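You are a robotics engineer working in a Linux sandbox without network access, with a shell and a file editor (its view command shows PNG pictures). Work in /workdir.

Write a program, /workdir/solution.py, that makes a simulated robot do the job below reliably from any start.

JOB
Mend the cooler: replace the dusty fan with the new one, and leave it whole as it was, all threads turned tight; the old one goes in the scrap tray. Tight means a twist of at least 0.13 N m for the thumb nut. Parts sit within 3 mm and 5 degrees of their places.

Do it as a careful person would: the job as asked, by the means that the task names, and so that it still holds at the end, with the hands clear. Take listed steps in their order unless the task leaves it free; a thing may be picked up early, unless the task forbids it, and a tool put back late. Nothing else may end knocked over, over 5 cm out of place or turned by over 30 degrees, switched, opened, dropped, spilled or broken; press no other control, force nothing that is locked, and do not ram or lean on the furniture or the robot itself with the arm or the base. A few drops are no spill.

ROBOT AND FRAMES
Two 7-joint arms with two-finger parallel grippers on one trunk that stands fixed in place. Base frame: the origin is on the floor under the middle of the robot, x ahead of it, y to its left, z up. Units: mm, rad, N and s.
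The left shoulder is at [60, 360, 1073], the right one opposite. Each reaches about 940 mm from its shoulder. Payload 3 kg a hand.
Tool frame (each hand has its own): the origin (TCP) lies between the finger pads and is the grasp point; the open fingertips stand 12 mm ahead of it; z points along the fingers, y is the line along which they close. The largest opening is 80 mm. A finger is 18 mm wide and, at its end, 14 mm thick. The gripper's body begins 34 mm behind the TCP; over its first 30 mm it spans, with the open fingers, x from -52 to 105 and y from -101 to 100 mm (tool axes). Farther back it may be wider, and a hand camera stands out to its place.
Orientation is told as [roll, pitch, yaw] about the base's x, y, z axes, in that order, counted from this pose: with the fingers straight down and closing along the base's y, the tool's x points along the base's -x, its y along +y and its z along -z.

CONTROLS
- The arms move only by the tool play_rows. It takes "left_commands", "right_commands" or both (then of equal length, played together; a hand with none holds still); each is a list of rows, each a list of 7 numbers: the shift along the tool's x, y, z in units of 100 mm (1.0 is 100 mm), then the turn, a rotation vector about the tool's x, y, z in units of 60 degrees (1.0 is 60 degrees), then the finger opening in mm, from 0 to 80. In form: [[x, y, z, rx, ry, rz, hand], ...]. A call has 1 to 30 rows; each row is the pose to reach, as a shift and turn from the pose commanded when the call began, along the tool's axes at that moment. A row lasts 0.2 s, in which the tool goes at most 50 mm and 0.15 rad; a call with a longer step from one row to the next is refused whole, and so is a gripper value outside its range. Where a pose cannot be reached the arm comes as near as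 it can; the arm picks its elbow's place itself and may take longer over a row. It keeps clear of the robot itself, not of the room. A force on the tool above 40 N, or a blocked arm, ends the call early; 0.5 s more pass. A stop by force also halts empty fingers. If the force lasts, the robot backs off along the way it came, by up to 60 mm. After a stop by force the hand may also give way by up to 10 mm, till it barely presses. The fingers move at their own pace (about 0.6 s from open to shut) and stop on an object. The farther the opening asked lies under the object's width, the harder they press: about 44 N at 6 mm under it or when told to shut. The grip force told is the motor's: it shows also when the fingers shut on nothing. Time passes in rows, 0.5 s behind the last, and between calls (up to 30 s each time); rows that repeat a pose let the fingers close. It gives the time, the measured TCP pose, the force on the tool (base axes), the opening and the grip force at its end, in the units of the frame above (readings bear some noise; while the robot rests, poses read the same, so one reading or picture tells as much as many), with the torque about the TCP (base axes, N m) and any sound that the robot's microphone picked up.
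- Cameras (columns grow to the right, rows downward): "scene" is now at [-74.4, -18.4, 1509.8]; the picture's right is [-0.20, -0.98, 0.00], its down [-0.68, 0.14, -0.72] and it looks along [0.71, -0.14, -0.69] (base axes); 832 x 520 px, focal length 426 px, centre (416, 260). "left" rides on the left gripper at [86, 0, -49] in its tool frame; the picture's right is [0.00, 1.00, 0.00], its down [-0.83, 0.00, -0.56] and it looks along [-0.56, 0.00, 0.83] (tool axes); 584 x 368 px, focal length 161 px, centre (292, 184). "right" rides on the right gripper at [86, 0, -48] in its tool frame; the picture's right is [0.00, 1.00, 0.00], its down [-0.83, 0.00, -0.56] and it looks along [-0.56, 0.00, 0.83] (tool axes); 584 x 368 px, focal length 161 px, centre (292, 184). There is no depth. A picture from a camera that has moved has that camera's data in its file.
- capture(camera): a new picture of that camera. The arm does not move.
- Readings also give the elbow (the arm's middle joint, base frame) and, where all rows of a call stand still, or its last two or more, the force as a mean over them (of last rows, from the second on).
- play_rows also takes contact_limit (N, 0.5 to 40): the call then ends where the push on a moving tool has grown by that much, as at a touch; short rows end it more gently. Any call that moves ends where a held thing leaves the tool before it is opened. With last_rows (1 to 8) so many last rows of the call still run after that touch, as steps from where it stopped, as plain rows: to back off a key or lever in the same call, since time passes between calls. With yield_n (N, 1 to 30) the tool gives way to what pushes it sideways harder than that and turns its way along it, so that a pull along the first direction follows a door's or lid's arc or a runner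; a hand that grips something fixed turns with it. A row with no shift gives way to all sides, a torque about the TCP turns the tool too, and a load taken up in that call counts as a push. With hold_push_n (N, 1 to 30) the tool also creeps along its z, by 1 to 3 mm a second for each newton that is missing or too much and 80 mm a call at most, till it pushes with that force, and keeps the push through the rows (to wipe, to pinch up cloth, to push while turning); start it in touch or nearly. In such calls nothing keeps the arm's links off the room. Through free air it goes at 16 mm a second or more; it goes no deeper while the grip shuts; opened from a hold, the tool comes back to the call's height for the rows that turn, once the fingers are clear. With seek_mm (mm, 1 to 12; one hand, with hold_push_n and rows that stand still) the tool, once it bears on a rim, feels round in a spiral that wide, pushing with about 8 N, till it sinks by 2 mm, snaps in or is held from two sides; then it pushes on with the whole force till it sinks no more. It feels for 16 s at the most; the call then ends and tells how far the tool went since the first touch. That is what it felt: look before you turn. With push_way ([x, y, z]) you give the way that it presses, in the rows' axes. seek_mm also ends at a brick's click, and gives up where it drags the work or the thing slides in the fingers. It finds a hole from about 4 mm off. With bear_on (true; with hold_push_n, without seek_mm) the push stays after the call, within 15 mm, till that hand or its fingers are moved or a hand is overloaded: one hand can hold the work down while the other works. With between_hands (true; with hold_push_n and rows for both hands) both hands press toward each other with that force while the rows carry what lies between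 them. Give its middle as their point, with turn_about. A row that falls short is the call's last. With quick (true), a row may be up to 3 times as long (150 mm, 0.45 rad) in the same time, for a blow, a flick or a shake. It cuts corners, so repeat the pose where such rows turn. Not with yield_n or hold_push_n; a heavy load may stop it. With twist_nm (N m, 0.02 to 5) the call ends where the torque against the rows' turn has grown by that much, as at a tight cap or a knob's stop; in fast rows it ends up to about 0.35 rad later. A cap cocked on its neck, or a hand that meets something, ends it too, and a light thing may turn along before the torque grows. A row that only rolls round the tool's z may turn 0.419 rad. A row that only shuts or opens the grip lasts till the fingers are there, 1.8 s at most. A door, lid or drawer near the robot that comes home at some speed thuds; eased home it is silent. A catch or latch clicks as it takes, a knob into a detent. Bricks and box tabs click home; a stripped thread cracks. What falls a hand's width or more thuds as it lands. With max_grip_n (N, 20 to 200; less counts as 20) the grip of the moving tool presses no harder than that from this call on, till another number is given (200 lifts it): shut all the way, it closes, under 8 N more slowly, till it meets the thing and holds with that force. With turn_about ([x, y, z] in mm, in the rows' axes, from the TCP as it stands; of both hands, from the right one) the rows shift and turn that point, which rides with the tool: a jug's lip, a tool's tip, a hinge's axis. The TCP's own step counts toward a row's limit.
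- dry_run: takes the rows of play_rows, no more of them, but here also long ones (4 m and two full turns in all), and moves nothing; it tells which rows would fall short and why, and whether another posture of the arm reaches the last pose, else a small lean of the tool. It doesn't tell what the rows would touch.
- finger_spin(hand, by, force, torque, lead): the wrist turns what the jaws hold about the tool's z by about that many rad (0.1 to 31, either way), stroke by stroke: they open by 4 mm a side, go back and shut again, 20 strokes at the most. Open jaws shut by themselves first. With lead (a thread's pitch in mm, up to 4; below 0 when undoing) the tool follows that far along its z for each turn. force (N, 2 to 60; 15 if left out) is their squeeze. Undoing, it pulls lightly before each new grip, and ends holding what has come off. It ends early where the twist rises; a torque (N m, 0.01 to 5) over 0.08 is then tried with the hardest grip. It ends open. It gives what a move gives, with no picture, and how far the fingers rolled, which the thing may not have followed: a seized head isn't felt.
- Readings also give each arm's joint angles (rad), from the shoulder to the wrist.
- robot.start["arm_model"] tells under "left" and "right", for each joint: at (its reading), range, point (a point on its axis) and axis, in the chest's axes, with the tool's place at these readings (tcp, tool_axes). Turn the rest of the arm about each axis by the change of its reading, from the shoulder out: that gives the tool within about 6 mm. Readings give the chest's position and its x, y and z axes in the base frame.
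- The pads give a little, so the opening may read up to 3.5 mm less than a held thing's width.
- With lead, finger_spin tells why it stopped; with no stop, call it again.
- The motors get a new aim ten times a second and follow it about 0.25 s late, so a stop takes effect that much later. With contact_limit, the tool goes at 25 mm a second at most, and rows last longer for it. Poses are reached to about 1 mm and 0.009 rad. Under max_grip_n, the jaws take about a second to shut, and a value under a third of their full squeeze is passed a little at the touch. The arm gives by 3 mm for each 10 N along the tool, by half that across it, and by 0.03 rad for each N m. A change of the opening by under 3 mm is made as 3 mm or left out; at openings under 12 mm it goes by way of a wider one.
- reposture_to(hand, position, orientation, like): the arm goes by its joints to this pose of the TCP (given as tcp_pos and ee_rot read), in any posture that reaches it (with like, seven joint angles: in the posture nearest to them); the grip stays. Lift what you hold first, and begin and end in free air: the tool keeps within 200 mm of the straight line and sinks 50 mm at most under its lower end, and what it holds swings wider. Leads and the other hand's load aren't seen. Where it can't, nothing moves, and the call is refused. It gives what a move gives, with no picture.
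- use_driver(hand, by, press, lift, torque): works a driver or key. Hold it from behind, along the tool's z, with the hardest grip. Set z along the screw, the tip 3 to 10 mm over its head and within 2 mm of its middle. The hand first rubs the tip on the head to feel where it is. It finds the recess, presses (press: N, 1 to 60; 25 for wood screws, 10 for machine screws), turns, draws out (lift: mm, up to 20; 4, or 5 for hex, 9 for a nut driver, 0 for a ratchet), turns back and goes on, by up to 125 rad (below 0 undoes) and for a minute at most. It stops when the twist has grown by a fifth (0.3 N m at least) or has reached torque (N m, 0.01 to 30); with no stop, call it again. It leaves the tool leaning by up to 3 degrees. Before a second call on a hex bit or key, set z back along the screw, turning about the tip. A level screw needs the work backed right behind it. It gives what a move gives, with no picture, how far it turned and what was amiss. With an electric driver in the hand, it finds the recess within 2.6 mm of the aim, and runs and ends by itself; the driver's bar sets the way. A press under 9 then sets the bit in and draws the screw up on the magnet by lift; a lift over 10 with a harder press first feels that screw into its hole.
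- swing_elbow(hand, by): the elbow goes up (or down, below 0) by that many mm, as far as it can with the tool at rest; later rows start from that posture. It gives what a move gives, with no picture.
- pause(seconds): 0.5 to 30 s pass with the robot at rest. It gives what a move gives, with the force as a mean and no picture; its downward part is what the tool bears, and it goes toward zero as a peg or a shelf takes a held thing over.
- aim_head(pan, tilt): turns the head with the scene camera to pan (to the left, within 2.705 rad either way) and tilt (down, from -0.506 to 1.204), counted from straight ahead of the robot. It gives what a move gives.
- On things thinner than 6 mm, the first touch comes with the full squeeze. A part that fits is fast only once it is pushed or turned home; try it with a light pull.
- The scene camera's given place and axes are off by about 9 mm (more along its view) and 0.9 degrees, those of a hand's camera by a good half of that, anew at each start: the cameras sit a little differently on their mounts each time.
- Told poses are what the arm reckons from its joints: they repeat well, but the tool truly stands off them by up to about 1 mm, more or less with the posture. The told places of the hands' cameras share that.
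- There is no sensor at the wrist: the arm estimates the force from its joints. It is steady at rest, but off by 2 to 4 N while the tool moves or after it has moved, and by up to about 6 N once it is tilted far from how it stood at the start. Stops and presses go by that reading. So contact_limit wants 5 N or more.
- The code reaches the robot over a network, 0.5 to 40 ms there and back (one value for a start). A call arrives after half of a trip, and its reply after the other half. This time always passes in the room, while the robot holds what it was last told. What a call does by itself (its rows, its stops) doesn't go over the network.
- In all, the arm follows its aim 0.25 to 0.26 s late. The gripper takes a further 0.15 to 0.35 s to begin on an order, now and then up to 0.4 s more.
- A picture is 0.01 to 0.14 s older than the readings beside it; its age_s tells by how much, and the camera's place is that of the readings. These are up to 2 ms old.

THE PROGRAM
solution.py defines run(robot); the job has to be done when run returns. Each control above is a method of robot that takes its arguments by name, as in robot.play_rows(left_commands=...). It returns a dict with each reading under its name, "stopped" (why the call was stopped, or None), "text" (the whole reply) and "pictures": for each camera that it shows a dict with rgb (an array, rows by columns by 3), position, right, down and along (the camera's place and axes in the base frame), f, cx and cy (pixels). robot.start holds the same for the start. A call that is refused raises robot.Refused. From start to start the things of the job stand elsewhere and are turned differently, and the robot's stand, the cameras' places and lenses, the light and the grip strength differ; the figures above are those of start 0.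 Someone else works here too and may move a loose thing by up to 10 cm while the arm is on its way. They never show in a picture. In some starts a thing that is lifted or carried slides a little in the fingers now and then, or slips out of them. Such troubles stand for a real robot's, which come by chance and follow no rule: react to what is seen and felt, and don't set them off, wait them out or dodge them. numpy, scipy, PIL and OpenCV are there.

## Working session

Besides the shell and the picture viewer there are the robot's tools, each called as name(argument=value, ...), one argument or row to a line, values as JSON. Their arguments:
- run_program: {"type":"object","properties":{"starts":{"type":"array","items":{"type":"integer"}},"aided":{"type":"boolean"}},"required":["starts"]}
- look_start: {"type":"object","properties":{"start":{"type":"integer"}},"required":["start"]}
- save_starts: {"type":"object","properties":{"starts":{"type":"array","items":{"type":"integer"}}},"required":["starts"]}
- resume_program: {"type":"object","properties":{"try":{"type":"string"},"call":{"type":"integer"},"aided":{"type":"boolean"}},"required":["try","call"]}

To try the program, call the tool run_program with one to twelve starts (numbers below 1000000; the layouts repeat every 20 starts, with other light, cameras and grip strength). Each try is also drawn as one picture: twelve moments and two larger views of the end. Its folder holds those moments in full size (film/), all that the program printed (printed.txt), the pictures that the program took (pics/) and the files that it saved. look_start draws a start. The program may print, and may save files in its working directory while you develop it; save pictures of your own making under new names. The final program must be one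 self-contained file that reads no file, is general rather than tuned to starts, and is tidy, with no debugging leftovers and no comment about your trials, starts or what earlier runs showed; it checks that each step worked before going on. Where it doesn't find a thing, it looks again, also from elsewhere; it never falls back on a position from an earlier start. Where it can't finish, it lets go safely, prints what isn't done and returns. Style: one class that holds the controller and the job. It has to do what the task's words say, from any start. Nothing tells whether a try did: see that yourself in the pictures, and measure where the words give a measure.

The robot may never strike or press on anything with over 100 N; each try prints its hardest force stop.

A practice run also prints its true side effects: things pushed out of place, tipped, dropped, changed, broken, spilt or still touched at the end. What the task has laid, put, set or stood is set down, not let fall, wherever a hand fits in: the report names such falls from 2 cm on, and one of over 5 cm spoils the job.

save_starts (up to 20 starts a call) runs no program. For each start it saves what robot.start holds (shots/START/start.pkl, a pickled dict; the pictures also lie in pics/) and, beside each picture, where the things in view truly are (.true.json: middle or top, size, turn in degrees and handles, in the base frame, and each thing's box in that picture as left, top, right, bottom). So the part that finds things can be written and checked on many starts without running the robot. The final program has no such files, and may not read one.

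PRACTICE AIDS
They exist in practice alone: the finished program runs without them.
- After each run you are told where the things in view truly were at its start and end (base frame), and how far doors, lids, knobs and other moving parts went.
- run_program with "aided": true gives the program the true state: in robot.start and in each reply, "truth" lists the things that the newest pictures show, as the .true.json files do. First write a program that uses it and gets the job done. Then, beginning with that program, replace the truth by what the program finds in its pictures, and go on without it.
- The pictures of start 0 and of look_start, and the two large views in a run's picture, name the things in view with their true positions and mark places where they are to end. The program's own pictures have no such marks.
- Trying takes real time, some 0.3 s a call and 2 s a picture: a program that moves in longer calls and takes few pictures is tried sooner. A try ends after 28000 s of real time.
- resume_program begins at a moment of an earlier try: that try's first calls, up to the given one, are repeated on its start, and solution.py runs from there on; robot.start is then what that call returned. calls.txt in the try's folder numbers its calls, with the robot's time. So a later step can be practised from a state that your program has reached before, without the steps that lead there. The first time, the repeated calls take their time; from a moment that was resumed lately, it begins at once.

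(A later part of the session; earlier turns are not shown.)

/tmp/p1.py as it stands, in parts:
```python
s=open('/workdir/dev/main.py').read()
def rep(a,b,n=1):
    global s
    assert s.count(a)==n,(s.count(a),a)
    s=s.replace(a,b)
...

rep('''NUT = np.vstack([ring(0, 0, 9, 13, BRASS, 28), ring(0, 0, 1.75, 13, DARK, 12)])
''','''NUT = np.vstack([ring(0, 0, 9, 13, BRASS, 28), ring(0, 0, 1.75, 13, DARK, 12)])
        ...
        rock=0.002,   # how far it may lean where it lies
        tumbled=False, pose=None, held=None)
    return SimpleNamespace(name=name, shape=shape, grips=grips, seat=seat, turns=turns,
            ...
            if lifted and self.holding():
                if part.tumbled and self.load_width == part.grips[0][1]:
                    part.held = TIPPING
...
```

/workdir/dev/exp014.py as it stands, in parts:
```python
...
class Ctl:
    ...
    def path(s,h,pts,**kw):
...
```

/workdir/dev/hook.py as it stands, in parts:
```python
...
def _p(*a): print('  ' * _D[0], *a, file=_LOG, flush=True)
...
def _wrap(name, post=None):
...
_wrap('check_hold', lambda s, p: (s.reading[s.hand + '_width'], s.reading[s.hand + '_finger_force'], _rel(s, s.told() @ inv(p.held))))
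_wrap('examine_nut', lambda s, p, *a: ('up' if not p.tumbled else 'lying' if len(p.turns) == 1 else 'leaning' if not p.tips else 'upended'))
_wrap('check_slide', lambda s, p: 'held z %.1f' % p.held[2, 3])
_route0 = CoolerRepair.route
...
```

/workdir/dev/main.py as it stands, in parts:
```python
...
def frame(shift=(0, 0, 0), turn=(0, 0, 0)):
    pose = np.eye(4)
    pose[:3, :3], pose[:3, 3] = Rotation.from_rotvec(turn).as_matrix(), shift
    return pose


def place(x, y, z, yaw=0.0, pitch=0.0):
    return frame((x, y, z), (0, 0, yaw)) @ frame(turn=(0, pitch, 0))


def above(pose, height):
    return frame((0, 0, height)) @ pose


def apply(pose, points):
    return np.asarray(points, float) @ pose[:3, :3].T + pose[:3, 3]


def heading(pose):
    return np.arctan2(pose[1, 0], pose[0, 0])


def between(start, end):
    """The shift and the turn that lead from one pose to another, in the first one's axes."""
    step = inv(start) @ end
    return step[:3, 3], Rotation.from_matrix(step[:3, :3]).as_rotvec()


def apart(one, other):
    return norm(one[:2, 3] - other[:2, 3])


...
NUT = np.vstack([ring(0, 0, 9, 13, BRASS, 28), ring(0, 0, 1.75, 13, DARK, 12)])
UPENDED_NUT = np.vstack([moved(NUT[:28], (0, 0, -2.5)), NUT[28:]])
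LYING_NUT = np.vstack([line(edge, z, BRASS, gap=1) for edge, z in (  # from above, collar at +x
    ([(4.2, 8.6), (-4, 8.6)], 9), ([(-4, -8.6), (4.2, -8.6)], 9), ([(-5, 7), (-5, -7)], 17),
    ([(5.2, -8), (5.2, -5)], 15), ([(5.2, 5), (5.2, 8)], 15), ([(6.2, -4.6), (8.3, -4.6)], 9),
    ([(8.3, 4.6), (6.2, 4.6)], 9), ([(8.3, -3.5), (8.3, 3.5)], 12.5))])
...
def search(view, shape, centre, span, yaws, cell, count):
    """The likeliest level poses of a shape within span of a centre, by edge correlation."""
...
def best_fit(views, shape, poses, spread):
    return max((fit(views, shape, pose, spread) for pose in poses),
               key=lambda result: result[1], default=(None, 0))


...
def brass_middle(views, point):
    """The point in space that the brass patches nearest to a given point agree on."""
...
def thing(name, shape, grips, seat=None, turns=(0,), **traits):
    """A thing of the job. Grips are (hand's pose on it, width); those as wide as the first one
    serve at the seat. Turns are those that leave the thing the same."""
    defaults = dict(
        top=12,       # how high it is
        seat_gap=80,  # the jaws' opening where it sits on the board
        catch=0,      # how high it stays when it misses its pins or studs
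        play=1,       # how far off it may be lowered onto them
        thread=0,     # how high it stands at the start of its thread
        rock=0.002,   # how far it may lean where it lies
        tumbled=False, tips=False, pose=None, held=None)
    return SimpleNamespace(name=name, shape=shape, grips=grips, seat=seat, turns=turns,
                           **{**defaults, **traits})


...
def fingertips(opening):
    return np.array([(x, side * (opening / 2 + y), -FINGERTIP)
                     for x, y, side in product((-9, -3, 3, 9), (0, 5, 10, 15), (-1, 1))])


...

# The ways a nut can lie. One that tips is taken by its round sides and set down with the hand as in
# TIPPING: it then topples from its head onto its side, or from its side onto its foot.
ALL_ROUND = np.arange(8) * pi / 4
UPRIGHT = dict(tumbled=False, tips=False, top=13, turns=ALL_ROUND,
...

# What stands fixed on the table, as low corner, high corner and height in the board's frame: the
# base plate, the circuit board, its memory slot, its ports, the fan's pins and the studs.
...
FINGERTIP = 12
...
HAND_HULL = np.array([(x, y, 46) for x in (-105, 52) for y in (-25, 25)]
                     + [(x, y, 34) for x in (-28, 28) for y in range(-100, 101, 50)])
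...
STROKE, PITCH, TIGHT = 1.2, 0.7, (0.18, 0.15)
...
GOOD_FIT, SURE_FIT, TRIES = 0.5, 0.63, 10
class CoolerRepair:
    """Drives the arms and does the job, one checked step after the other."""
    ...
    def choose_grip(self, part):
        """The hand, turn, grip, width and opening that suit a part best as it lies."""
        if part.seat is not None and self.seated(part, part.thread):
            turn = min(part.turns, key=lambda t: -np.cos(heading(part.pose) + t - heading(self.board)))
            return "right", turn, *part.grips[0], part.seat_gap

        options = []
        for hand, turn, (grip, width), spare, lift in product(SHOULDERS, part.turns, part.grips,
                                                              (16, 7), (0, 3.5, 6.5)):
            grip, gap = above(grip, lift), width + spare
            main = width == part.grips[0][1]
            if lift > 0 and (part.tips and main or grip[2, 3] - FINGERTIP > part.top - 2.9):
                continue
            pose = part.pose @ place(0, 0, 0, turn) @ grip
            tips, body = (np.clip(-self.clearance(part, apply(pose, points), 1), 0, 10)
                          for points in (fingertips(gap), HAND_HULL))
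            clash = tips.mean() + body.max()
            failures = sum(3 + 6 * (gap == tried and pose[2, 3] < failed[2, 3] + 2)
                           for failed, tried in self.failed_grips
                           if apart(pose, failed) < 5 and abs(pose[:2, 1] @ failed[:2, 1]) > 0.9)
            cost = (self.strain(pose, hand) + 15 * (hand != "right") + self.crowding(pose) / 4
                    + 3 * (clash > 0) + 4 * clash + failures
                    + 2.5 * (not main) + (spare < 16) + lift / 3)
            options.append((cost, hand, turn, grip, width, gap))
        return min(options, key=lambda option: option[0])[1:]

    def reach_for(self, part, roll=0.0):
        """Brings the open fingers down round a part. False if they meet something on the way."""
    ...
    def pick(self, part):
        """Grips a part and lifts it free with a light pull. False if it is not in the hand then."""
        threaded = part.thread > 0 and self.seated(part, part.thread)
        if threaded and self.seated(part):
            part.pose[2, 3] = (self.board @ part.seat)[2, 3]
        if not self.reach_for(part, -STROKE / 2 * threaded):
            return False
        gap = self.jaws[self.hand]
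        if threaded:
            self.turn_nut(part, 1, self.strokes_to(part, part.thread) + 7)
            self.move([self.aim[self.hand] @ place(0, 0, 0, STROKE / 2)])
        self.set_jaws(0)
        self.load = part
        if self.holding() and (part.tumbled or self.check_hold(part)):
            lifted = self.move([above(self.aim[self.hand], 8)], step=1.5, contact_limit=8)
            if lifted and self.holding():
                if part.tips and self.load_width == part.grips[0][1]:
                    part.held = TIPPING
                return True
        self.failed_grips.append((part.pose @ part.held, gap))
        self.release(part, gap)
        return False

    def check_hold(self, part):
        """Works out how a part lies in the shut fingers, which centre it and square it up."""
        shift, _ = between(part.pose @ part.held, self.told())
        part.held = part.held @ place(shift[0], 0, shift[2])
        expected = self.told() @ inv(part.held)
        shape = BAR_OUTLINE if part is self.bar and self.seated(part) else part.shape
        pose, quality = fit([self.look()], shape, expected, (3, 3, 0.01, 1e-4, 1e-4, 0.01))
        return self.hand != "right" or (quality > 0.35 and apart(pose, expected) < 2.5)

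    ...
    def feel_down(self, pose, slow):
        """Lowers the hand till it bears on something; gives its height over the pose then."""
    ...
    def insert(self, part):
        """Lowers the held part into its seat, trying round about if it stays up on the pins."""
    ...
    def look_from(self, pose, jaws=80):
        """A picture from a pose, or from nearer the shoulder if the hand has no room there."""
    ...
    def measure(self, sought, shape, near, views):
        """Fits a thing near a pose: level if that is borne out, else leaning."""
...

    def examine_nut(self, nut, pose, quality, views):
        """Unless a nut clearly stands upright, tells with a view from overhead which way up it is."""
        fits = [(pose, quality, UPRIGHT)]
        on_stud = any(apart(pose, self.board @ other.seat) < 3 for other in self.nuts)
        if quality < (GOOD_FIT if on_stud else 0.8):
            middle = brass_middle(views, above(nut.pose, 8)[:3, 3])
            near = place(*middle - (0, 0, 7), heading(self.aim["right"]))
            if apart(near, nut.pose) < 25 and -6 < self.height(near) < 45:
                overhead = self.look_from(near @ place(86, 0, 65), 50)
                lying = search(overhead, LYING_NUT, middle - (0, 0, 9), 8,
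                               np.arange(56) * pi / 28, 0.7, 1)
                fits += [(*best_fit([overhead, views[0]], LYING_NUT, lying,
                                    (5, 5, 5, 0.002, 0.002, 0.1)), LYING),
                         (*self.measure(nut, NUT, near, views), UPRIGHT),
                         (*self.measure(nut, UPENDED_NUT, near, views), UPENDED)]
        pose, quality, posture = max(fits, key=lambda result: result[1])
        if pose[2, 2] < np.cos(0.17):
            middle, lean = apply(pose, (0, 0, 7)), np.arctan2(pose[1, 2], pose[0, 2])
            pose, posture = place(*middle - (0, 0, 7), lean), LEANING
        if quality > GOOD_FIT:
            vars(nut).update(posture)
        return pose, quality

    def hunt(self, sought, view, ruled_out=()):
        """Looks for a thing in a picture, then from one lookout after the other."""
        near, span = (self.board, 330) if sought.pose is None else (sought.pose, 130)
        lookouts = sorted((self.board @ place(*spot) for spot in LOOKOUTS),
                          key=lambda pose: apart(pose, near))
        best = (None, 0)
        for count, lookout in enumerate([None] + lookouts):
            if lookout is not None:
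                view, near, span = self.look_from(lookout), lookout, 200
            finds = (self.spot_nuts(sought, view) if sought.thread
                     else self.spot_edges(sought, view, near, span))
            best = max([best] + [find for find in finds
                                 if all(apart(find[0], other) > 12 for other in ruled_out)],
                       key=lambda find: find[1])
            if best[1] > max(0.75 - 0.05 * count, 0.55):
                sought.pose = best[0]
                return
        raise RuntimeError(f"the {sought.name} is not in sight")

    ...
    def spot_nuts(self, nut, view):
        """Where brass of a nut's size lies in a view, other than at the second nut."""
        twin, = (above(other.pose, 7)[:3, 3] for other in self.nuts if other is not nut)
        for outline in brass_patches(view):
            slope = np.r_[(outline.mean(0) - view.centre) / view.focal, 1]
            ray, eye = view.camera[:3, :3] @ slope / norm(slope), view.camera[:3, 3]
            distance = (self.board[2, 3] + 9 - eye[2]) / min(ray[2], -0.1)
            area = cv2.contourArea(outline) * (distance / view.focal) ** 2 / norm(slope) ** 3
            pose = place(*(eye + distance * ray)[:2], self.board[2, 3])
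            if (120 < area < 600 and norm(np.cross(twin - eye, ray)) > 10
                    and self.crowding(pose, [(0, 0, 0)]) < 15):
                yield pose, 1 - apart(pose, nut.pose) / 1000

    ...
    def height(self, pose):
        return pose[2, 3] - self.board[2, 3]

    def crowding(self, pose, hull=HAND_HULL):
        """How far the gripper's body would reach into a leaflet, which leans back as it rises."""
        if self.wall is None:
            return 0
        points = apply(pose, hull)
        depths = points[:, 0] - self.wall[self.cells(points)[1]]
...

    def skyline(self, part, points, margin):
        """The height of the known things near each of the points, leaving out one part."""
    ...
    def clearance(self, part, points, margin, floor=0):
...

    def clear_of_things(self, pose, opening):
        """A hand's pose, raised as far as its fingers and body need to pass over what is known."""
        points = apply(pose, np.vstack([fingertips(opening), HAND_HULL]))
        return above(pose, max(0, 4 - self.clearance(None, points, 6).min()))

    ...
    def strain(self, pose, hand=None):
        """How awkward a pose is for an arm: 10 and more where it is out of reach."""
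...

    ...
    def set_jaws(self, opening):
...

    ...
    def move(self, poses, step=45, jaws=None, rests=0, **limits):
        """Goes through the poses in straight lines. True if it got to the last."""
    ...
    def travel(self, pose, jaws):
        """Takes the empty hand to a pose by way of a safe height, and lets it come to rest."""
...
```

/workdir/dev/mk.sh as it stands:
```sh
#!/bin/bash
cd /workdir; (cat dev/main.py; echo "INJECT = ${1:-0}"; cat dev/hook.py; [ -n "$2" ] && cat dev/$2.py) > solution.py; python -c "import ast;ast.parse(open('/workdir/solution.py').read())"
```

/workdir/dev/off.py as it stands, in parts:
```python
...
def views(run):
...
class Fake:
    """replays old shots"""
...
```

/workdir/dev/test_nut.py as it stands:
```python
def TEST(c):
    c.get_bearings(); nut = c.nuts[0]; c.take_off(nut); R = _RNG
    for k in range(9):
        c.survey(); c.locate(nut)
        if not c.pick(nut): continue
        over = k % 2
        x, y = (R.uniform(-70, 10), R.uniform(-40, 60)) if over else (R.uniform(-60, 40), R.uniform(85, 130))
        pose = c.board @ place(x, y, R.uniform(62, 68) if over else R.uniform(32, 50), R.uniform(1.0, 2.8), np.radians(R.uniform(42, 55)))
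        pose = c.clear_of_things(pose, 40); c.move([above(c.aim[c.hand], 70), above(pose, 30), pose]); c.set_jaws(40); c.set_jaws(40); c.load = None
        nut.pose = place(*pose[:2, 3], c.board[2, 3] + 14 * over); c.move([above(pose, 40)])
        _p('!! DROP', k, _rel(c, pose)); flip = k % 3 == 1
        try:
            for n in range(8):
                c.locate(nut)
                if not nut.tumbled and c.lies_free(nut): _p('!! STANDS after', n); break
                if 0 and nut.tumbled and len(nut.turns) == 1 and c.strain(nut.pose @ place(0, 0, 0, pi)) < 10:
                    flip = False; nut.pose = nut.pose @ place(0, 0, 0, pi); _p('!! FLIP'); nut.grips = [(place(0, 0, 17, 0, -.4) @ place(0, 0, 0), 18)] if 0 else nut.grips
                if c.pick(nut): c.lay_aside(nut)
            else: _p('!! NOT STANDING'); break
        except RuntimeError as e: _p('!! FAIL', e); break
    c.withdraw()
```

run_program(
  starts=[13,15,9],
  aided=true,
)

```text
start 13: the program ran to its end; ended at 352 s after 220 calls; force stops 0; side effects: none; picture: runs/025_start13/film.png
truly, at the start (base frame, mm): new fan middle [580.0, -202.0, 746.0], turned -143.0 degrees; copper heat pipe middle [498.0, -131.0, 762.0], turned -90.0 degrees; clamp bar middle [490.0, -78.0, 777.0], turned -90.0 degrees; thumb nut middle [490.0, -48.0, 781.0], turned -90.0 degrees; thumb nut middle [490.0, -108.0, 781.0], turned -90.0 degrees; dusty fan middle [454.0, -172.0, 760.0], turned -90.0 degrees; scrap tray top [497.0, -345.0, 744.0], turned -90.0 degrees; plug block middle [487.0, 265.0, 750.0], turned -82.0 degrees; scrap tray middle [497.0, -345.0, 751.0], turned -90.0 degrees; rubber foot middle [417.0, 265.0, 746.0], turned -81.0 degrees; battery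 cover middle [437.0, 345.0, 750.0], turned 2.0 degrees; rubber foot middle [357.0, 265.0, 746.0], turned -95.0 degrees; leaflet middle [755.0, -259.0, 873.0], turned -87.0 degrees
truly, at the end (base frame, mm): new fan middle [580.0, -202.0, 746.0], turned -143.0 degrees; copper heat pipe middle [498.0, -131.0, 762.0], turned -90.0 degrees; clamp bar middle [490.0, -78.0, 777.0], turned -90.0 degrees; thumb nut middle [516.0, 34.0, 748.0], turned 78.0 degrees; thumb nut middle [490.0, -108.0, 781.0], turned -90.0 degrees; dusty fan middle [454.0, -172.0, 760.0], turned -90.0 degrees; scrap tray top [497.0, -345.0, 744.0], turned -90.0 degrees; scrap tray middle [497.0, -345.0, 751.0], turned -90.0 degrees; battery cover middle [437.0, 345.0, 750.0], turned 2.0 degrees; battery cell middle [345.0, 450.0, 753.0], turned -180.0 degrees; leaflet middle [755.0, -259.0, 873.0], turned -87.0 degrees; protection board middle [392.0, 550.0, 753.0], turned -90.0 degrees; rubber foot middle [417.0, 265.0, 746.0], turned -81.0 degrees; rubber foot middle [357.0, 265.0, 746.0], turned -95.0 degrees; plug block middle [487.0, 265.0, 750.0], turned -82.0 degrees; cell holder middle [353.0, 550.0, 745.0], turned -90.0 degrees

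start 15: the program ran to its end; ended at 406 s after 288 calls; force stops 0; side effects: none; picture: runs/025_start15/film.png
truly, at the start (base frame, mm): new fan middle [623.0, -146.0, 746.0], turned 102.0 degrees; copper heat pipe middle [548.0, -181.0, 762.0], turned -90.0 degrees; clamp bar middle [540.0, -128.0, 777.0], turned -90.0 degrees; thumb nut middle [540.0, -98.0, 781.0], turned -90.0 degrees; thumb nut middle [540.0, -158.0, 781.0], turned -90.0 degrees; dusty fan middle [504.0, -222.0, 760.0], turned -90.0 degrees; scrap tray top [547.0, -395.0, 744.0], turned -90.0 degrees; rubber foot middle [407.0, 215.0, 746.0], turned -95.0 degrees; rubber foot middle [467.0, 215.0, 746.0], turned -81.0 degrees; plug block middle [537.0, 215.0, 750.0], turned -82.0 degrees; scrap tray middle [547.0, -395.0, 751.0], turned -90.0 degrees; battery cover middle [487.0, 295.0, 750.0], turned 2.0 degrees
truly, at the end (base frame, mm): new fan middle [623.0, -146.0, 746.0], turned 102.0 degrees; copper heat pipe middle [549.0, -181.0, 762.0], turned -90.0 degrees; clamp bar middle [540.0, -128.0, 777.0], turned -90.0 degrees; thumb nut middle [520.0, -169.0, 760.0], turned 21.0 degrees; thumb nut middle [540.0, -158.0, 781.0], turned -90.0 degrees; dusty fan middle [504.0, -222.0, 760.0], turned -90.0 degrees; scrap tray top [547.0, -395.0, 744.0], turned -90.0 degrees; scrap tray middle [547.0, -395.0, 751.0], turned -90.0 degrees; battery cell middle [395.0, 400.0, 753.0], turned 180.0 degrees; protection board middle [442.0, 500.0, 753.0], turned -90.0 degrees; cell holder middle [403.0, 500.0, 745.0], turned -90.0 degrees; battery cover middle [487.0, 295.0, 750.0], turned 2.0 degrees; rubber foot middle [407.0, 215.0, 746.0], turned -95.0 degrees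; rubber foot middle [467.0, 215.0, 746.0], turned -81.0 degrees; leaflet middle [834.0, -293.0, 873.0], turned -97.0 degrees; plug block middle [537.0, 215.0, 750.0], turned -82.0 degrees

start 9: the program ran to its end; ended at 316 s after 182 calls; force stops 0; side effects: none; picture: runs/025_start9/film.png
truly, at the start (base frame, mm): new fan middle [566.0, 160.0, 746.0], turned 110.0 degrees; copper heat pipe middle [598.0, -131.0, 762.0], turned -90.0 degrees; clamp bar middle [590.0, -78.0, 777.0], turned -90.0 degrees; thumb nut middle [590.0, -48.0, 781.0], turned -90.0 degrees; thumb nut middle [590.0, -108.0, 781.0], turned -90.0 degrees; dusty fan middle [554.0, -172.0, 760.0], turned -90.0 degrees; scrap tray top [597.0, -345.0, 744.0], turned -90.0 degrees; plug block middle [587.0, 265.0, 750.0], turned -82.0 degrees; rubber foot middle [517.0, 265.0, 746.0], turned -81.0 degrees; battery cover middle [537.0, 345.0, 750.0], turned 2.0 degrees; rubber foot middle [457.0, 265.0, 746.0], turned -95.0 degrees; scrap tray middle [597.0, -345.0, 751.0], turned -90.0 degrees; leaflet middle [792.0, -128.0, 873.0], turned -86.0 degrees
truly, at the end (base frame, mm): new fan middle [566.0, 160.0, 746.0], turned 110.0 degrees; copper heat pipe middle [598.0, -131.0, 762.0], turned -90.0 degrees; clamp bar middle [590.0, -78.0, 777.0], turned -90.0 degrees; thumb nut middle [874.0, 214.0, 749.0], turned 32.0 degrees; thumb nut middle [590.0, -108.0, 781.0], turned -90.0 degrees; dusty fan middle [554.0, -172.0, 760.0], turned -90.0 degrees; scrap tray top [597.0, -345.0, 744.0], turned -90.0 degrees; scrap tray middle [597.0, -345.0, 751.0], turned -90.0 degrees; battery cell middle [445.0, 450.0, 753.0], turned -180.0 degrees; battery cover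 middle [537.0, 345.0, 750.0], turned 2.0 degrees; rubber foot middle [457.0, 265.0, 746.0], turned -95.0 degrees; protection board middle [492.0, 550.0, 753.0], turned -90.0 degrees; cell holder middle [453.0, 550.0, 745.0], turned -90.0 degrees; rubber foot middle [517.0, 265.0, 746.0], turned -81.0 degrees; leaflet middle [792.0, -128.0, 873.0], turned -86.0 degrees; plug block middle [587.0, 265.0, 750.0], turned -82.0 degrees
```

```bash
cd /workdir && cat > dev/ln.py <<'E'
import sys,re
for run in sys.argv[1:]:
    print('==',run); out=''; on=False
    for l in open(f'/workdir/runs/{run}/log.txt'):
        l=l.strip().replace('np.float64','')
        if 'DROP' in l: print(out) if on else 0; out=l[3:45]+' '; on=True
        elif l.startswith('!!'): out+=l[:(70 if 'call' in l or 'FAIL' in l else 22)]+'; '
        elif l.startswith('< examine'): out+=' '.join(l.split()[-2:])+' '
        elif l.startswith('< hunt'): out+='hunt '
        elif l.startswith('< locate'):
            m=re.search(r"\('\((\S+) (\S+) (\S+)",l); x=[float(a) for a in m.groups()]
            T=re.findall(r'\(\[(\S+), (\S+), (\S+)\], (\S+), (\S+?)\)',l); 
            t=min(T,key=lambda t:abs(float(t[0])-x[0])+abs(float(t[1])-x[1]),default=None)
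            out+='[%.0f %.0f %.0f'%tuple(x)+(' err %.0f tilt %s'%(((float(t[0])-x[0])**2+(float(t[1])-x[1])**2)**.5,t[4]) if t else '')+'] '
        elif l.startswith('< feel_down'): out+='feel %s; '%l.split()[2]
        elif 'False' in l: out+=l.split()[1]+' F; '
        elif 'Error' in l: out+=l
    print(out)
E
python dev/ln.py 025_start13 025_start15 025_start9
```

```text
== 025_start13
DROP 0 (19.4 125.7 35.2 | 0.0 50.9 82.6) 0.85 leaning 0.43 leaning hunt 0.51 lying [4 484 1 err 374 tilt 34] pick F; 0.38 lying hunt !! short 169 (-49.2 40; !! short 170 (-49.2 40; 0.35 lying hunt 0.42 lying !! FAIL the left thumb nut is not in sight; 
== 025_start15
DROP 0 (-41.2 116.1 40.4 | -0.0 48.6 76.0) 0.00 up hunt 0.89 lying [-55 81 -0 err 2 tilt 90] feel -0.21; 0.95 up [-90 138 -0 err 1 tilt 0] !! STANDS after 1; 0.00 up hunt 0.95 up [-27 187 -0 err 0 tilt 0] 
DROP 1 (-16.8 10.5 62.9 | 0.0 47.1 119.4) 0.38 up hunt 1.00 up 0.90 up [-21 -40 14 err 0 tilt 0] reach_for F; pick F; 0.97 up [-20 -41 14 err 0 tilt 0] reach_for F; pick F; 0.97 up [-21 -41 15 err 1 tilt 0] reach_for F; pick F; 1.00 up [-20 -41 14 err 1 tilt 0] reach_for F; pick F; 0.95 up [-20 -41 14 err 0 tilt 0] reach_for F; pick F; 1.00 up [-20 -41 15 err 1 tilt 0] reach_for F; pick F; 0.97 up [-20 -41 14 err 1 tilt 0] reach_for F; pick F; 1.00 up [-21 -41 15 err 0 tilt 0] reach_for F; pick F; !! NOT STANDING; 
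== 025_start9
DROP 0 (-34.1 88.0 43.3 | -0.0 47.4 152.7) 0.00 up hunt 0.00 up hunt 0.38 up !! FAIL the left thumb nut is not in sight; 
```

```bash
cd /workdir && cat > /tmp/p4.py <<'E'
exec(open('/tmp/p1.py').read().split("rep('''NUT =")[0])
between('# The ways a nut can lie','# What stands fixed','''# The ways a nut can lie. A tumbled one is taken by its round sides and set down with the hand as in
# TIPPING: it then topples from its head onto its side, or from its side onto its foot.
ALL_ROUND = np.arange(8) * pi / 4
UPRIGHT = dict(tumbled=False, top=13, turns=ALL_ROUND, grips=[(place(0, 0, 14.3, pi / 2), 18)])
UPENDED = dict(tumbled=True, top=13, turns=ALL_ROUND, grips=[(place(-3.4, 0, 16.2, 0, -0.44), 18)])
LYING, LEANING = (
    dict(tumbled=True, top=18, turns=(0,),
         grips=[(place(0, 0, 17), 18)] + [(place(x, 0, z, yaw), width) for yaw in (pi / 2, -pi / 2)])
    for x, z, width in ((1.6, 19.5, 13), (0, 16, 19.3)))
TIPPING = place(5.7, 0, 16, 0, pi / 4)

''')
rep('tumbled=False, tips=False, pose=None','tumbled=False, pose=None')
rep('part.tips and main or','part.tumbled and main or')
rep('if part.tips and self.load_width','if part.tumbled and self.load_width')
between('    def examine_nut','    def hunt','''    def examine_nut(self, nut, pose, quality, views):
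        """Unless a nut clearly stands upright, looks from overhead too and tells how it lies."""
        fits = [(pose, quality, UPRIGHT)]
        on_stud = any(apart(pose, self.board @ other.seat) < 3 for other in self.nuts)
        if quality < (GOOD_FIT if on_stud else 0.8):
            middle = brass_middle(views, above(nut.pose, 8)[:3, 3])
            near = place(*middle - (0, 0, 7), heading(self.aim["right"]))
            if apart(near, nut.pose) < 25 and -6 < self.height(near) < 45:
                steep = [self.look_from(near @ place(86, 0, 65), 50), views[0]]
                lying = search(steep[0], LYING_NUT, middle - (0, 0, 9), 8,
                               np.arange(56) * pi / 28, 0.7, 1)
                leaning = [place(*middle, yaw, lean) @ place(0, 0, -8)
                           for yaw, lean in product(ALL_ROUND, (0.3, 0.6))]
                fits += [(*self.measure(nut, NUT, near, views), UPRIGHT),
                         (*self.measure(nut, UPENDED_NUT, near, views), UPENDED)]
                for shape, poses, posture, rock in ((LYING_NUT, lying, LYING, 0.002),
                                                    (NUT, leaning, UPRIGHT, 0.15)):
                    pose, quality = best_fit(steep, shape, poses, (5, 5, 5, rock, rock, 0.1))
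                    fits.append((pose, 0.85 * quality, posture))
        pose, quality, posture = max(fits, key=lambda result: result[1])
        if pose[2, 2] < np.cos(0.17):
            away = np.arctan2(-pose[1, 2], -pose[0, 2])
            pose, posture = place(*apply(pose, (0, 0, 8)) - (0, 0, 9), away), LEANING
        if quality > GOOD_FIT:
            vars(nut).update(posture)
        return pose, quality

''')
rep('''        if not self.reach_for(part, -STROKE / 2 * threaded):
            return False
''','''        if not self.reach_for(part, -STROKE / 2 * threaded):
            if part.thread and not threaded and len(self.failed_grips) % 2 == 0:
                self.drag(part)
            return False
''')
rep('''    def check_hold(self''','''    def drag(self, nut):
        """Presses on a nut that the fingers can't get round, and draws it to more open ground."""
        lane = list(product(range(10, 50, 5), (-9, 0, 9), (0,)))
        way = min((place(*nut.pose[:3, 3], yaw) for yaw in ALL_ROUND),
                  key=lambda pose: self.skyline(nut, apply(pose, lane), 0).sum())[:3, 0]
        presses = [place(*nut.pose[:3, 3], yaw) @ place(0, 0, nut.top + FINGERTIP)
                   for yaw in ALL_ROUND]
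        press = min(presses, key=lambda pose: self.strain(pose) + self.crowding(pose)
                    + self.clash(nut, pose, 0))
        hover = self.clear_of_things(above(press, 10), 0)
        self.travel(hover, 0)
        if abs(self.feel_down(press, np.inf)) < 4:
            self.move([frame(28 * way) @ self.aim[self.hand]], step=4, contact_limit=15)
        self.move([above(self.aim[self.hand], 30)], step=10)

    def check_hold(self''')
between('            tips, body = (np.clip','            failures = sum','''            clash = self.clash(part, pose, gap)
''')
rep('''    def clear_of_things(self''','''    def clash(self, part, pose, opening):
        """How deep the hand at a pose would stand in known things other than the part."""
        tips, body = (np.clip(-self.clearance(part, apply(pose, points), 1), 0, 10)
                      for points in (fingertips(opening), HAND_HULL))
        return tips.mean() + body.max()

    def clear_of_things(self''')
rep("yield pose, 1 - apart(pose, nut.pose) / 1000","yield pose, 1 - apart(pose, nut.pose) / 800")
open('/workdir/dev/main.py','w').write(s)
s=open('/workdir/dev/hook.py').read()
rep("'lying' if len(p.turns) == 1 else 'leaning' if not p.tips else","'lying' if p.grips is LYING['grips'] else 'leaning' if len(p.turns) == 1 else")
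rep("_wrap('check_slide'","_wrap('drag', lambda s, p: '!! dragged')\n_wrap('check_slide'")
open('/workdir/dev/hook.py','w').write(s)
s=open('/workdir/dev/test_nut.py').read()
rep("        pose = c.clear_of_things","        if k == 1: pose = c.board @ place(-21, -44, 40, 1.57)\n        pose = c.clear_of_things") if 0 else None
rep("pose = c.clear_of_things(pose, 40)","pose = c.clear_of_things(c.board @ place(-21, -43, 40, 0.1) if k == 1 else pose, 26)")
rep("c.set_jaws(40); c.set_jaws(40)","c.set_jaws(26); c.set_jaws(26)")
rep("range(8)","range(10)")
rep("_p('!! FAIL', e); break","_p('!! FAIL', e); break")
open('/workdir/dev/test_nut.py','w').write(s)
s=open('/workdir/dev/ln.py').read()
rep("        elif l.startswith('< hunt')","        elif l.startswith('< drag'): out+='DRAG '\n        elif l.startswith('< hunt')")
open('/workdir/dev/ln.py','w').write(s)
E
python /tmp/p4.py; dev/mk.sh 0 test_nut; cat > /tmp/a7.py <<'E'
import sys; sys.path.insert(0,'/workdir/dev')
from off import *
import re
# replay examine_nut on recorded triples
for run in sys.argv[1:]:
    V=views(run); log=open(f'/workdir/runs/{run}/log.txt').read()
    for m in re.finditer(r'fit \[(\d+), (\d+)\] \((\S+) (\S+) (\S+)[^\n]*lying',log):
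        o,a=int(m[1]),int(m[2]); c=CoolerRepair(Fake()); c.board=V[o].board; c.hand='right'; c.aim['right']=V[a].told; c.look_from=lambda *k:V[o]
        n=c.nuts[0]; n.pose=V[o].poses['left thumb nut']; c.nuts[1].pose=c.board@c.nuts[1].seat
        p,q=c.examine_nut(n,n.pose,0,[V[a],V[a+1]])
        t=min((t for t in V[o].truth if 'nut' in t['name'] and 'centre' in t),key=lambda t:norm(t['centre'][:2]-p[:2,3]))
        print(o,'up' if not n.tumbled else 'lying' if n.grips is LYING['grips'] else 'leaning' if len(n.turns)==1 else 'upended','%.2f'%q,'tilt',t['tilt'],'err %.0f'%norm(t['centre'][:2]-p[:2,3]),end='; ')
    print()
E
python /tmp/a7.py 024_start13 024_start15 025_start13 025_start15 025_start9
```

```text
26 lying 0.74 tilt 90 err 3; 37 leaning 0.68 tilt 155 err 2; 42 upended 1.00 tilt 179 err 2; 45 lying 0.80 tilt 90 err 2; 54 up 0.24 tilt 90 err 17; 57 lying 0.65 tilt 90 err 2; 60 lying 0.56 tilt 90 err 2; 63 lying 0.65 tilt 90 err 2; 66 lying 0.67 tilt 90 err 2; 69 lying 0.63 tilt 90 err 2; 72 lying 0.54 tilt 90 err 2; 75 lying 0.61 tilt 90 err 2; 78 lying 0.54 tilt 90 err 2; 
34 leaning 0.75 tilt 163 err 0; 39 upended 0.95 tilt 180 err 1; 42 lying 0.69 tilt 90 err 2; 51 upended 0.88 tilt 180 err 1; 54 upended 1.00 tilt 180 err 1; 57 lying 0.76 tilt 90 err 2; 76 lying 0.83 tilt 90 err 2; 79 lying 0.78 tilt 90 err 3; 82 upended 0.95 tilt 180 err 0; 85 lying 0.76 tilt 90 err 2; 96 lying 0.56 tilt 90 err 1; 
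26 leaning 0.74 tilt 34 err 1; 32 up 0.43 tilt 34 err 374; 35 up 0.40 tilt 34 err 388; 38 up 0.42 tilt 34 err 388; 44 leaning 0.72 tilt 34 err 1; 
26 lying 0.76 tilt 90 err 2; 
21 up 0.00 tilt 0 err 52; 38 up 0.40 tilt 90 err 352; 
```

run_program(
  starts=[13,15,9],
  aided=true,
)

```text
start 13: the program ran to its end; ended at 516 s after 346 calls; force stops 0; side effects: none; picture: runs/026_start13/film.png
truly, at the start (base frame, mm): new fan middle [580.0, -202.0, 746.0], turned -143.0 degrees; copper heat pipe middle [498.0, -131.0, 762.0], turned -90.0 degrees; clamp bar middle [490.0, -78.0, 777.0], turned -90.0 degrees; thumb nut middle [490.0, -48.0, 781.0], turned -90.0 degrees; thumb nut middle [490.0, -108.0, 781.0], turned -90.0 degrees; dusty fan middle [454.0, -172.0, 760.0], turned -90.0 degrees; scrap tray top [497.0, -345.0, 744.0], turned -90.0 degrees; plug block middle [487.0, 265.0, 750.0], turned -82.0 degrees; scrap tray middle [497.0, -345.0, 751.0], turned -90.0 degrees; rubber foot middle [417.0, 265.0, 746.0], turned -81.0 degrees; battery cover middle [437.0, 345.0, 750.0], turned 2.0 degrees; rubber foot middle [357.0, 265.0, 746.0], turned -95.0 degrees; leaflet middle [755.0, -259.0, 873.0], turned -87.0 degrees
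truly, at the end (base frame, mm): new fan middle [580.0, -202.0, 746.0], turned -143.0 degrees; copper heat pipe middle [499.0, -131.0, 762.0], turned -90.0 degrees; clamp bar middle [490.0, -78.0, 777.0], turned -90.0 degrees; thumb nut middle [466.0, -122.0, 760.0], turned 27.0 degrees; thumb nut middle [490.0, -108.0, 781.0], turned -90.0 degrees; dusty fan middle [454.0, -172.0, 760.0], turned -90.0 degrees; scrap tray top [497.0, -345.0, 744.0], turned -90.0 degrees; scrap tray middle [497.0, -345.0, 751.0], turned -90.0 degrees; battery cover middle [437.0, 345.0, 750.0], turned 2.0 degrees; battery cell middle [345.0, 450.0, 753.0], turned -180.0 degrees; leaflet middle [755.0, -259.0, 873.0], turned -87.0 degrees; protection board middle [392.0, 550.0, 753.0], turned -90.0 degrees; rubber foot middle [417.0, 265.0, 746.0], turned -81.0 degrees; rubber foot middle [357.0, 265.0, 746.0], turned -95.0 degrees; plug block middle [487.0, 265.0, 750.0], turned -82.0 degrees; cell holder middle [353.0, 550.0, 745.0], turned -90.0 degrees

start 15: the program ran to its end; ended at 583 s after 410 calls; force stops 0; side effects: none; picture: runs/026_start15/film.png
truly, at the start (base frame, mm): new fan middle [623.0, -146.0, 746.0], turned 102.0 degrees; copper heat pipe middle [548.0, -181.0, 762.0], turned -90.0 degrees; clamp bar middle [540.0, -128.0, 777.0], turned -90.0 degrees; thumb nut middle [540.0, -98.0, 781.0], turned -90.0 degrees; thumb nut middle [540.0, -158.0, 781.0], turned -90.0 degrees; dusty fan middle [504.0, -222.0, 760.0], turned -90.0 degrees; scrap tray top [547.0, -395.0, 744.0], turned -90.0 degrees; rubber foot middle [407.0, 215.0, 746.0], turned -95.0 degrees; rubber foot middle [467.0, 215.0, 746.0], turned -81.0 degrees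; plug block middle [537.0, 215.0, 750.0], turned -82.0 degrees; scrap tray middle [547.0, -395.0, 751.0], turned -90.0 degrees; battery cover middle [487.0, 295.0, 750.0], turned 2.0 degrees
truly, at the end (base frame, mm): new fan middle [623.0, -146.0, 746.0], turned 102.0 degrees; copper heat pipe middle [549.0, -181.0, 762.0], turned -90.0 degrees; clamp bar middle [540.0, -128.0, 777.0], turned -90.0 degrees; thumb nut middle [518.0, -170.0, 760.0], turned -15.0 degrees; thumb nut middle [540.0, -158.0, 781.0], turned -90.0 degrees; dusty fan middle [504.0, -222.0, 760.0], turned -90.0 degrees; scrap tray top [547.0, -395.0, 744.0], turned -90.0 degrees; scrap tray middle [547.0, -395.0, 751.0], turned -90.0 degrees; battery cell middle [395.0, 400.0, 753.0], turned 180.0 degrees; protection board middle [442.0, 500.0, 753.0], turned -90.0 degrees; cell holder middle [403.0, 500.0, 745.0], turned -90.0 degrees; battery cover middle [487.0, 295.0, 750.0], turned 2.0 degrees; rubber foot middle [407.0, 215.0, 746.0], turned -95.0 degrees; rubber foot middle [467.0, 215.0, 746.0], turned -81.0 degrees; leaflet middle [834.0, -293.0, 873.0], turned -97.0 degrees; plug block middle [537.0, 215.0, 750.0], turned -82.0 degrees

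start 9: the program ran to its end; ended at 463 s after 320 calls; force stops 0; side effects: none; picture: runs/026_start9/film.png
truly, at the start (base frame, mm): new fan middle [566.0, 160.0, 746.0], turned 110.0 degrees; copper heat pipe middle [598.0, -131.0, 762.0], turned -90.0 degrees; clamp bar middle [590.0, -78.0, 777.0], turned -90.0 degrees; thumb nut middle [590.0, -48.0, 781.0], turned -90.0 degrees; thumb nut middle [590.0, -108.0, 781.0], turned -90.0 degrees; dusty fan middle [554.0, -172.0, 760.0], turned -90.0 degrees; scrap tray top [597.0, -345.0, 744.0], turned -90.0 degrees; plug block middle [587.0, 265.0, 750.0], turned -82.0 degrees; rubber foot middle [517.0, 265.0, 746.0], turned -81.0 degrees; battery cover middle [537.0, 345.0, 750.0], turned 2.0 degrees; rubber foot middle [457.0, 265.0, 746.0], turned -95.0 degrees; scrap tray middle [597.0, -345.0, 751.0], turned -90.0 degrees; leaflet middle [792.0, -128.0, 873.0], turned -86.0 degrees
truly, at the end (base frame, mm):
```

```bash
cd /workdir && python dev/ln.py 026_start13 026_start15 026_start9
```

```text
== 026_start13
DROP 0 (-49.5 97.6 47.1 | 0.0 42.8 117.7) 0.90 upended 1.00 upended [-38 90 -0 err 2 tilt 180] feel 1.18; 0.78 lying [-80 148 0 err 2 tilt 90] feel -0.42; 0.95 up [-80 166 -0 err 1 tilt 0] !! STANDS after 2; 0.97 up [-80 166 0 err 1 tilt 0] 
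DROP 1 (-21.0 -43.0 63.0 | 0.0 0.0 5.7) 1.00 up [-21 -44 14 err 2 tilt 0] reach_for F; pick F; 1.00 up [-21 -44 14 err 2 tilt 0] reach_for F; feel -1.36; DRAG pick F; 1.00 up [-21 -44 14 err 2 tilt 0] reach_for F; pick F; 1.00 up [-21 -44 14 err 2 tilt 0] reach_for F; feel -1.14; DRAG pick F; 1.00 up [-22 -44 14 err 1 tilt 0] reach_for F; pick F; 1.00 up [-21 -43 14 err 1 tilt 0] reach_for F; feel -0.97; DRAG pick F; 1.00 up [-23 -44 14 err 1 tilt 0] reach_for F; pick F; 1.00 up [-23 -43 14 err 2 tilt 0] reach_for F; feel -1.56; DRAG pick F; 1.00 up [-22 -44 14 err 1 tilt 0] reach_for F; pick F; 1.00 up [-23 -44 14 err 2 tilt 0] reach_for F; feel -0.59; DRAG pick F; !! NOT STANDING; 
== 026_start15
DROP 0 (-48.0 124.6 33.9 | 0.0 45.7 112.1) 0.00 up hunt 0.93 upended [-46 85 -0 err 0 tilt 180] reach_for F; pick F; 0.97 upended [-46 86 -0 err 0 tilt 180] reach_for F; feel 0.72; DRAG pick F; 0.93 upended [-45 85 -1 err 0 tilt 180] reach_for F; pick F; 0.88 upended [-45 86 -1 err 0 tilt 180] feel 0.50; 0.76 lying [-82 160 0 err 2 tilt 90] feel -0.40; 0.90 up 0.95 up [-74 177 -0 err 1 tilt 0] !! STANDS after 5; 0.93 up [-74 178 -0 err 1 tilt 0] 
DROP 1 (-21.0 -43.0 63.0 | 0.0 0.0 5.7) 0.97 up [-22 -43 15 err 0 tilt 0] reach_for F; pick F; 1.00 up [-21 -43 15 err 0 tilt 0] !! short 277 (-21.3 -4; !! short 278 (-21.3 -4; reach_for F; feel 0.10; DRAG pick F; 1.00 up [-21 -42 14 err 1 tilt 0] reach_for F; pick F; 1.00 up [-20 -42 15 err 1 tilt 0] reach_for F; feel 0.20; DRAG pick F; 0.95 up [-21 -42 14 err 0 tilt 0] reach_for F; pick F; 0.97 up [-21 -42 14 err 0 tilt 0] reach_for F; feel 1.11; DRAG pick F; 1.00 up [-21 -42 15 err 1 tilt 0] reach_for F; pick F; 0.93 up [-21 -42 14 err 0 tilt 0] reach_for F; feel 0.88; DRAG pick F; 1.00 up [-21 -42 14 err 0 tilt 0] reach_for F; pick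 F; 1.00 up [-22 -42 14 err 0 tilt 0] reach_for F; feel 0.48; DRAG pick F; !! NOT STANDING; 
== 026_start9
DROP 0 (5.0 91.1 42.5 | 0.0 42.4 144.4) 0.00 up hunt !! route back 20 depth; 0.97 upended [46 78 -1 err 1 tilt 180] reach_for F; pick F; 0.93 upended [46 78 -1 err 1 tilt 180] reach_for F; feel 0.17; DRAG pick F; !! route back 40 depth; 0.80 up [47 78 -4 err 1 tilt 180] !! STANDS after 2; 0.97 upended [47 78 -1 err 2 tilt 180] reach_for F; pick F; 0.97 upended [47 78 -0 err 1 tilt 180] reach_for F; pick F; 0.97 upended [47 78 -1 err 1 tilt 180] reach_for F; pick F; 0.97 upended [47 78 -1 err 2 tilt 180] !! short 231 (44.8 80.; !! short 232 (44.8 80.; reach_for F; pick F; 0.97 upended [47 78 -1 err 1 tilt 180] reach_for F; pick F; 0.97 upended [47 78 -1 err 1 tilt 180] !! short 273 (44.8 80.; !! short 274 (44.8 80.; reach_for F; pick F; 1.00 upended [48 78 -1 err 2 tilt 180] reach_for F; pick F; 1.00 upended [47 78 -1 err 1 tilt 180] !! short 315 (44.6 80.; !! short 316 (44.6 80.; reach_for F; pick F; 
```

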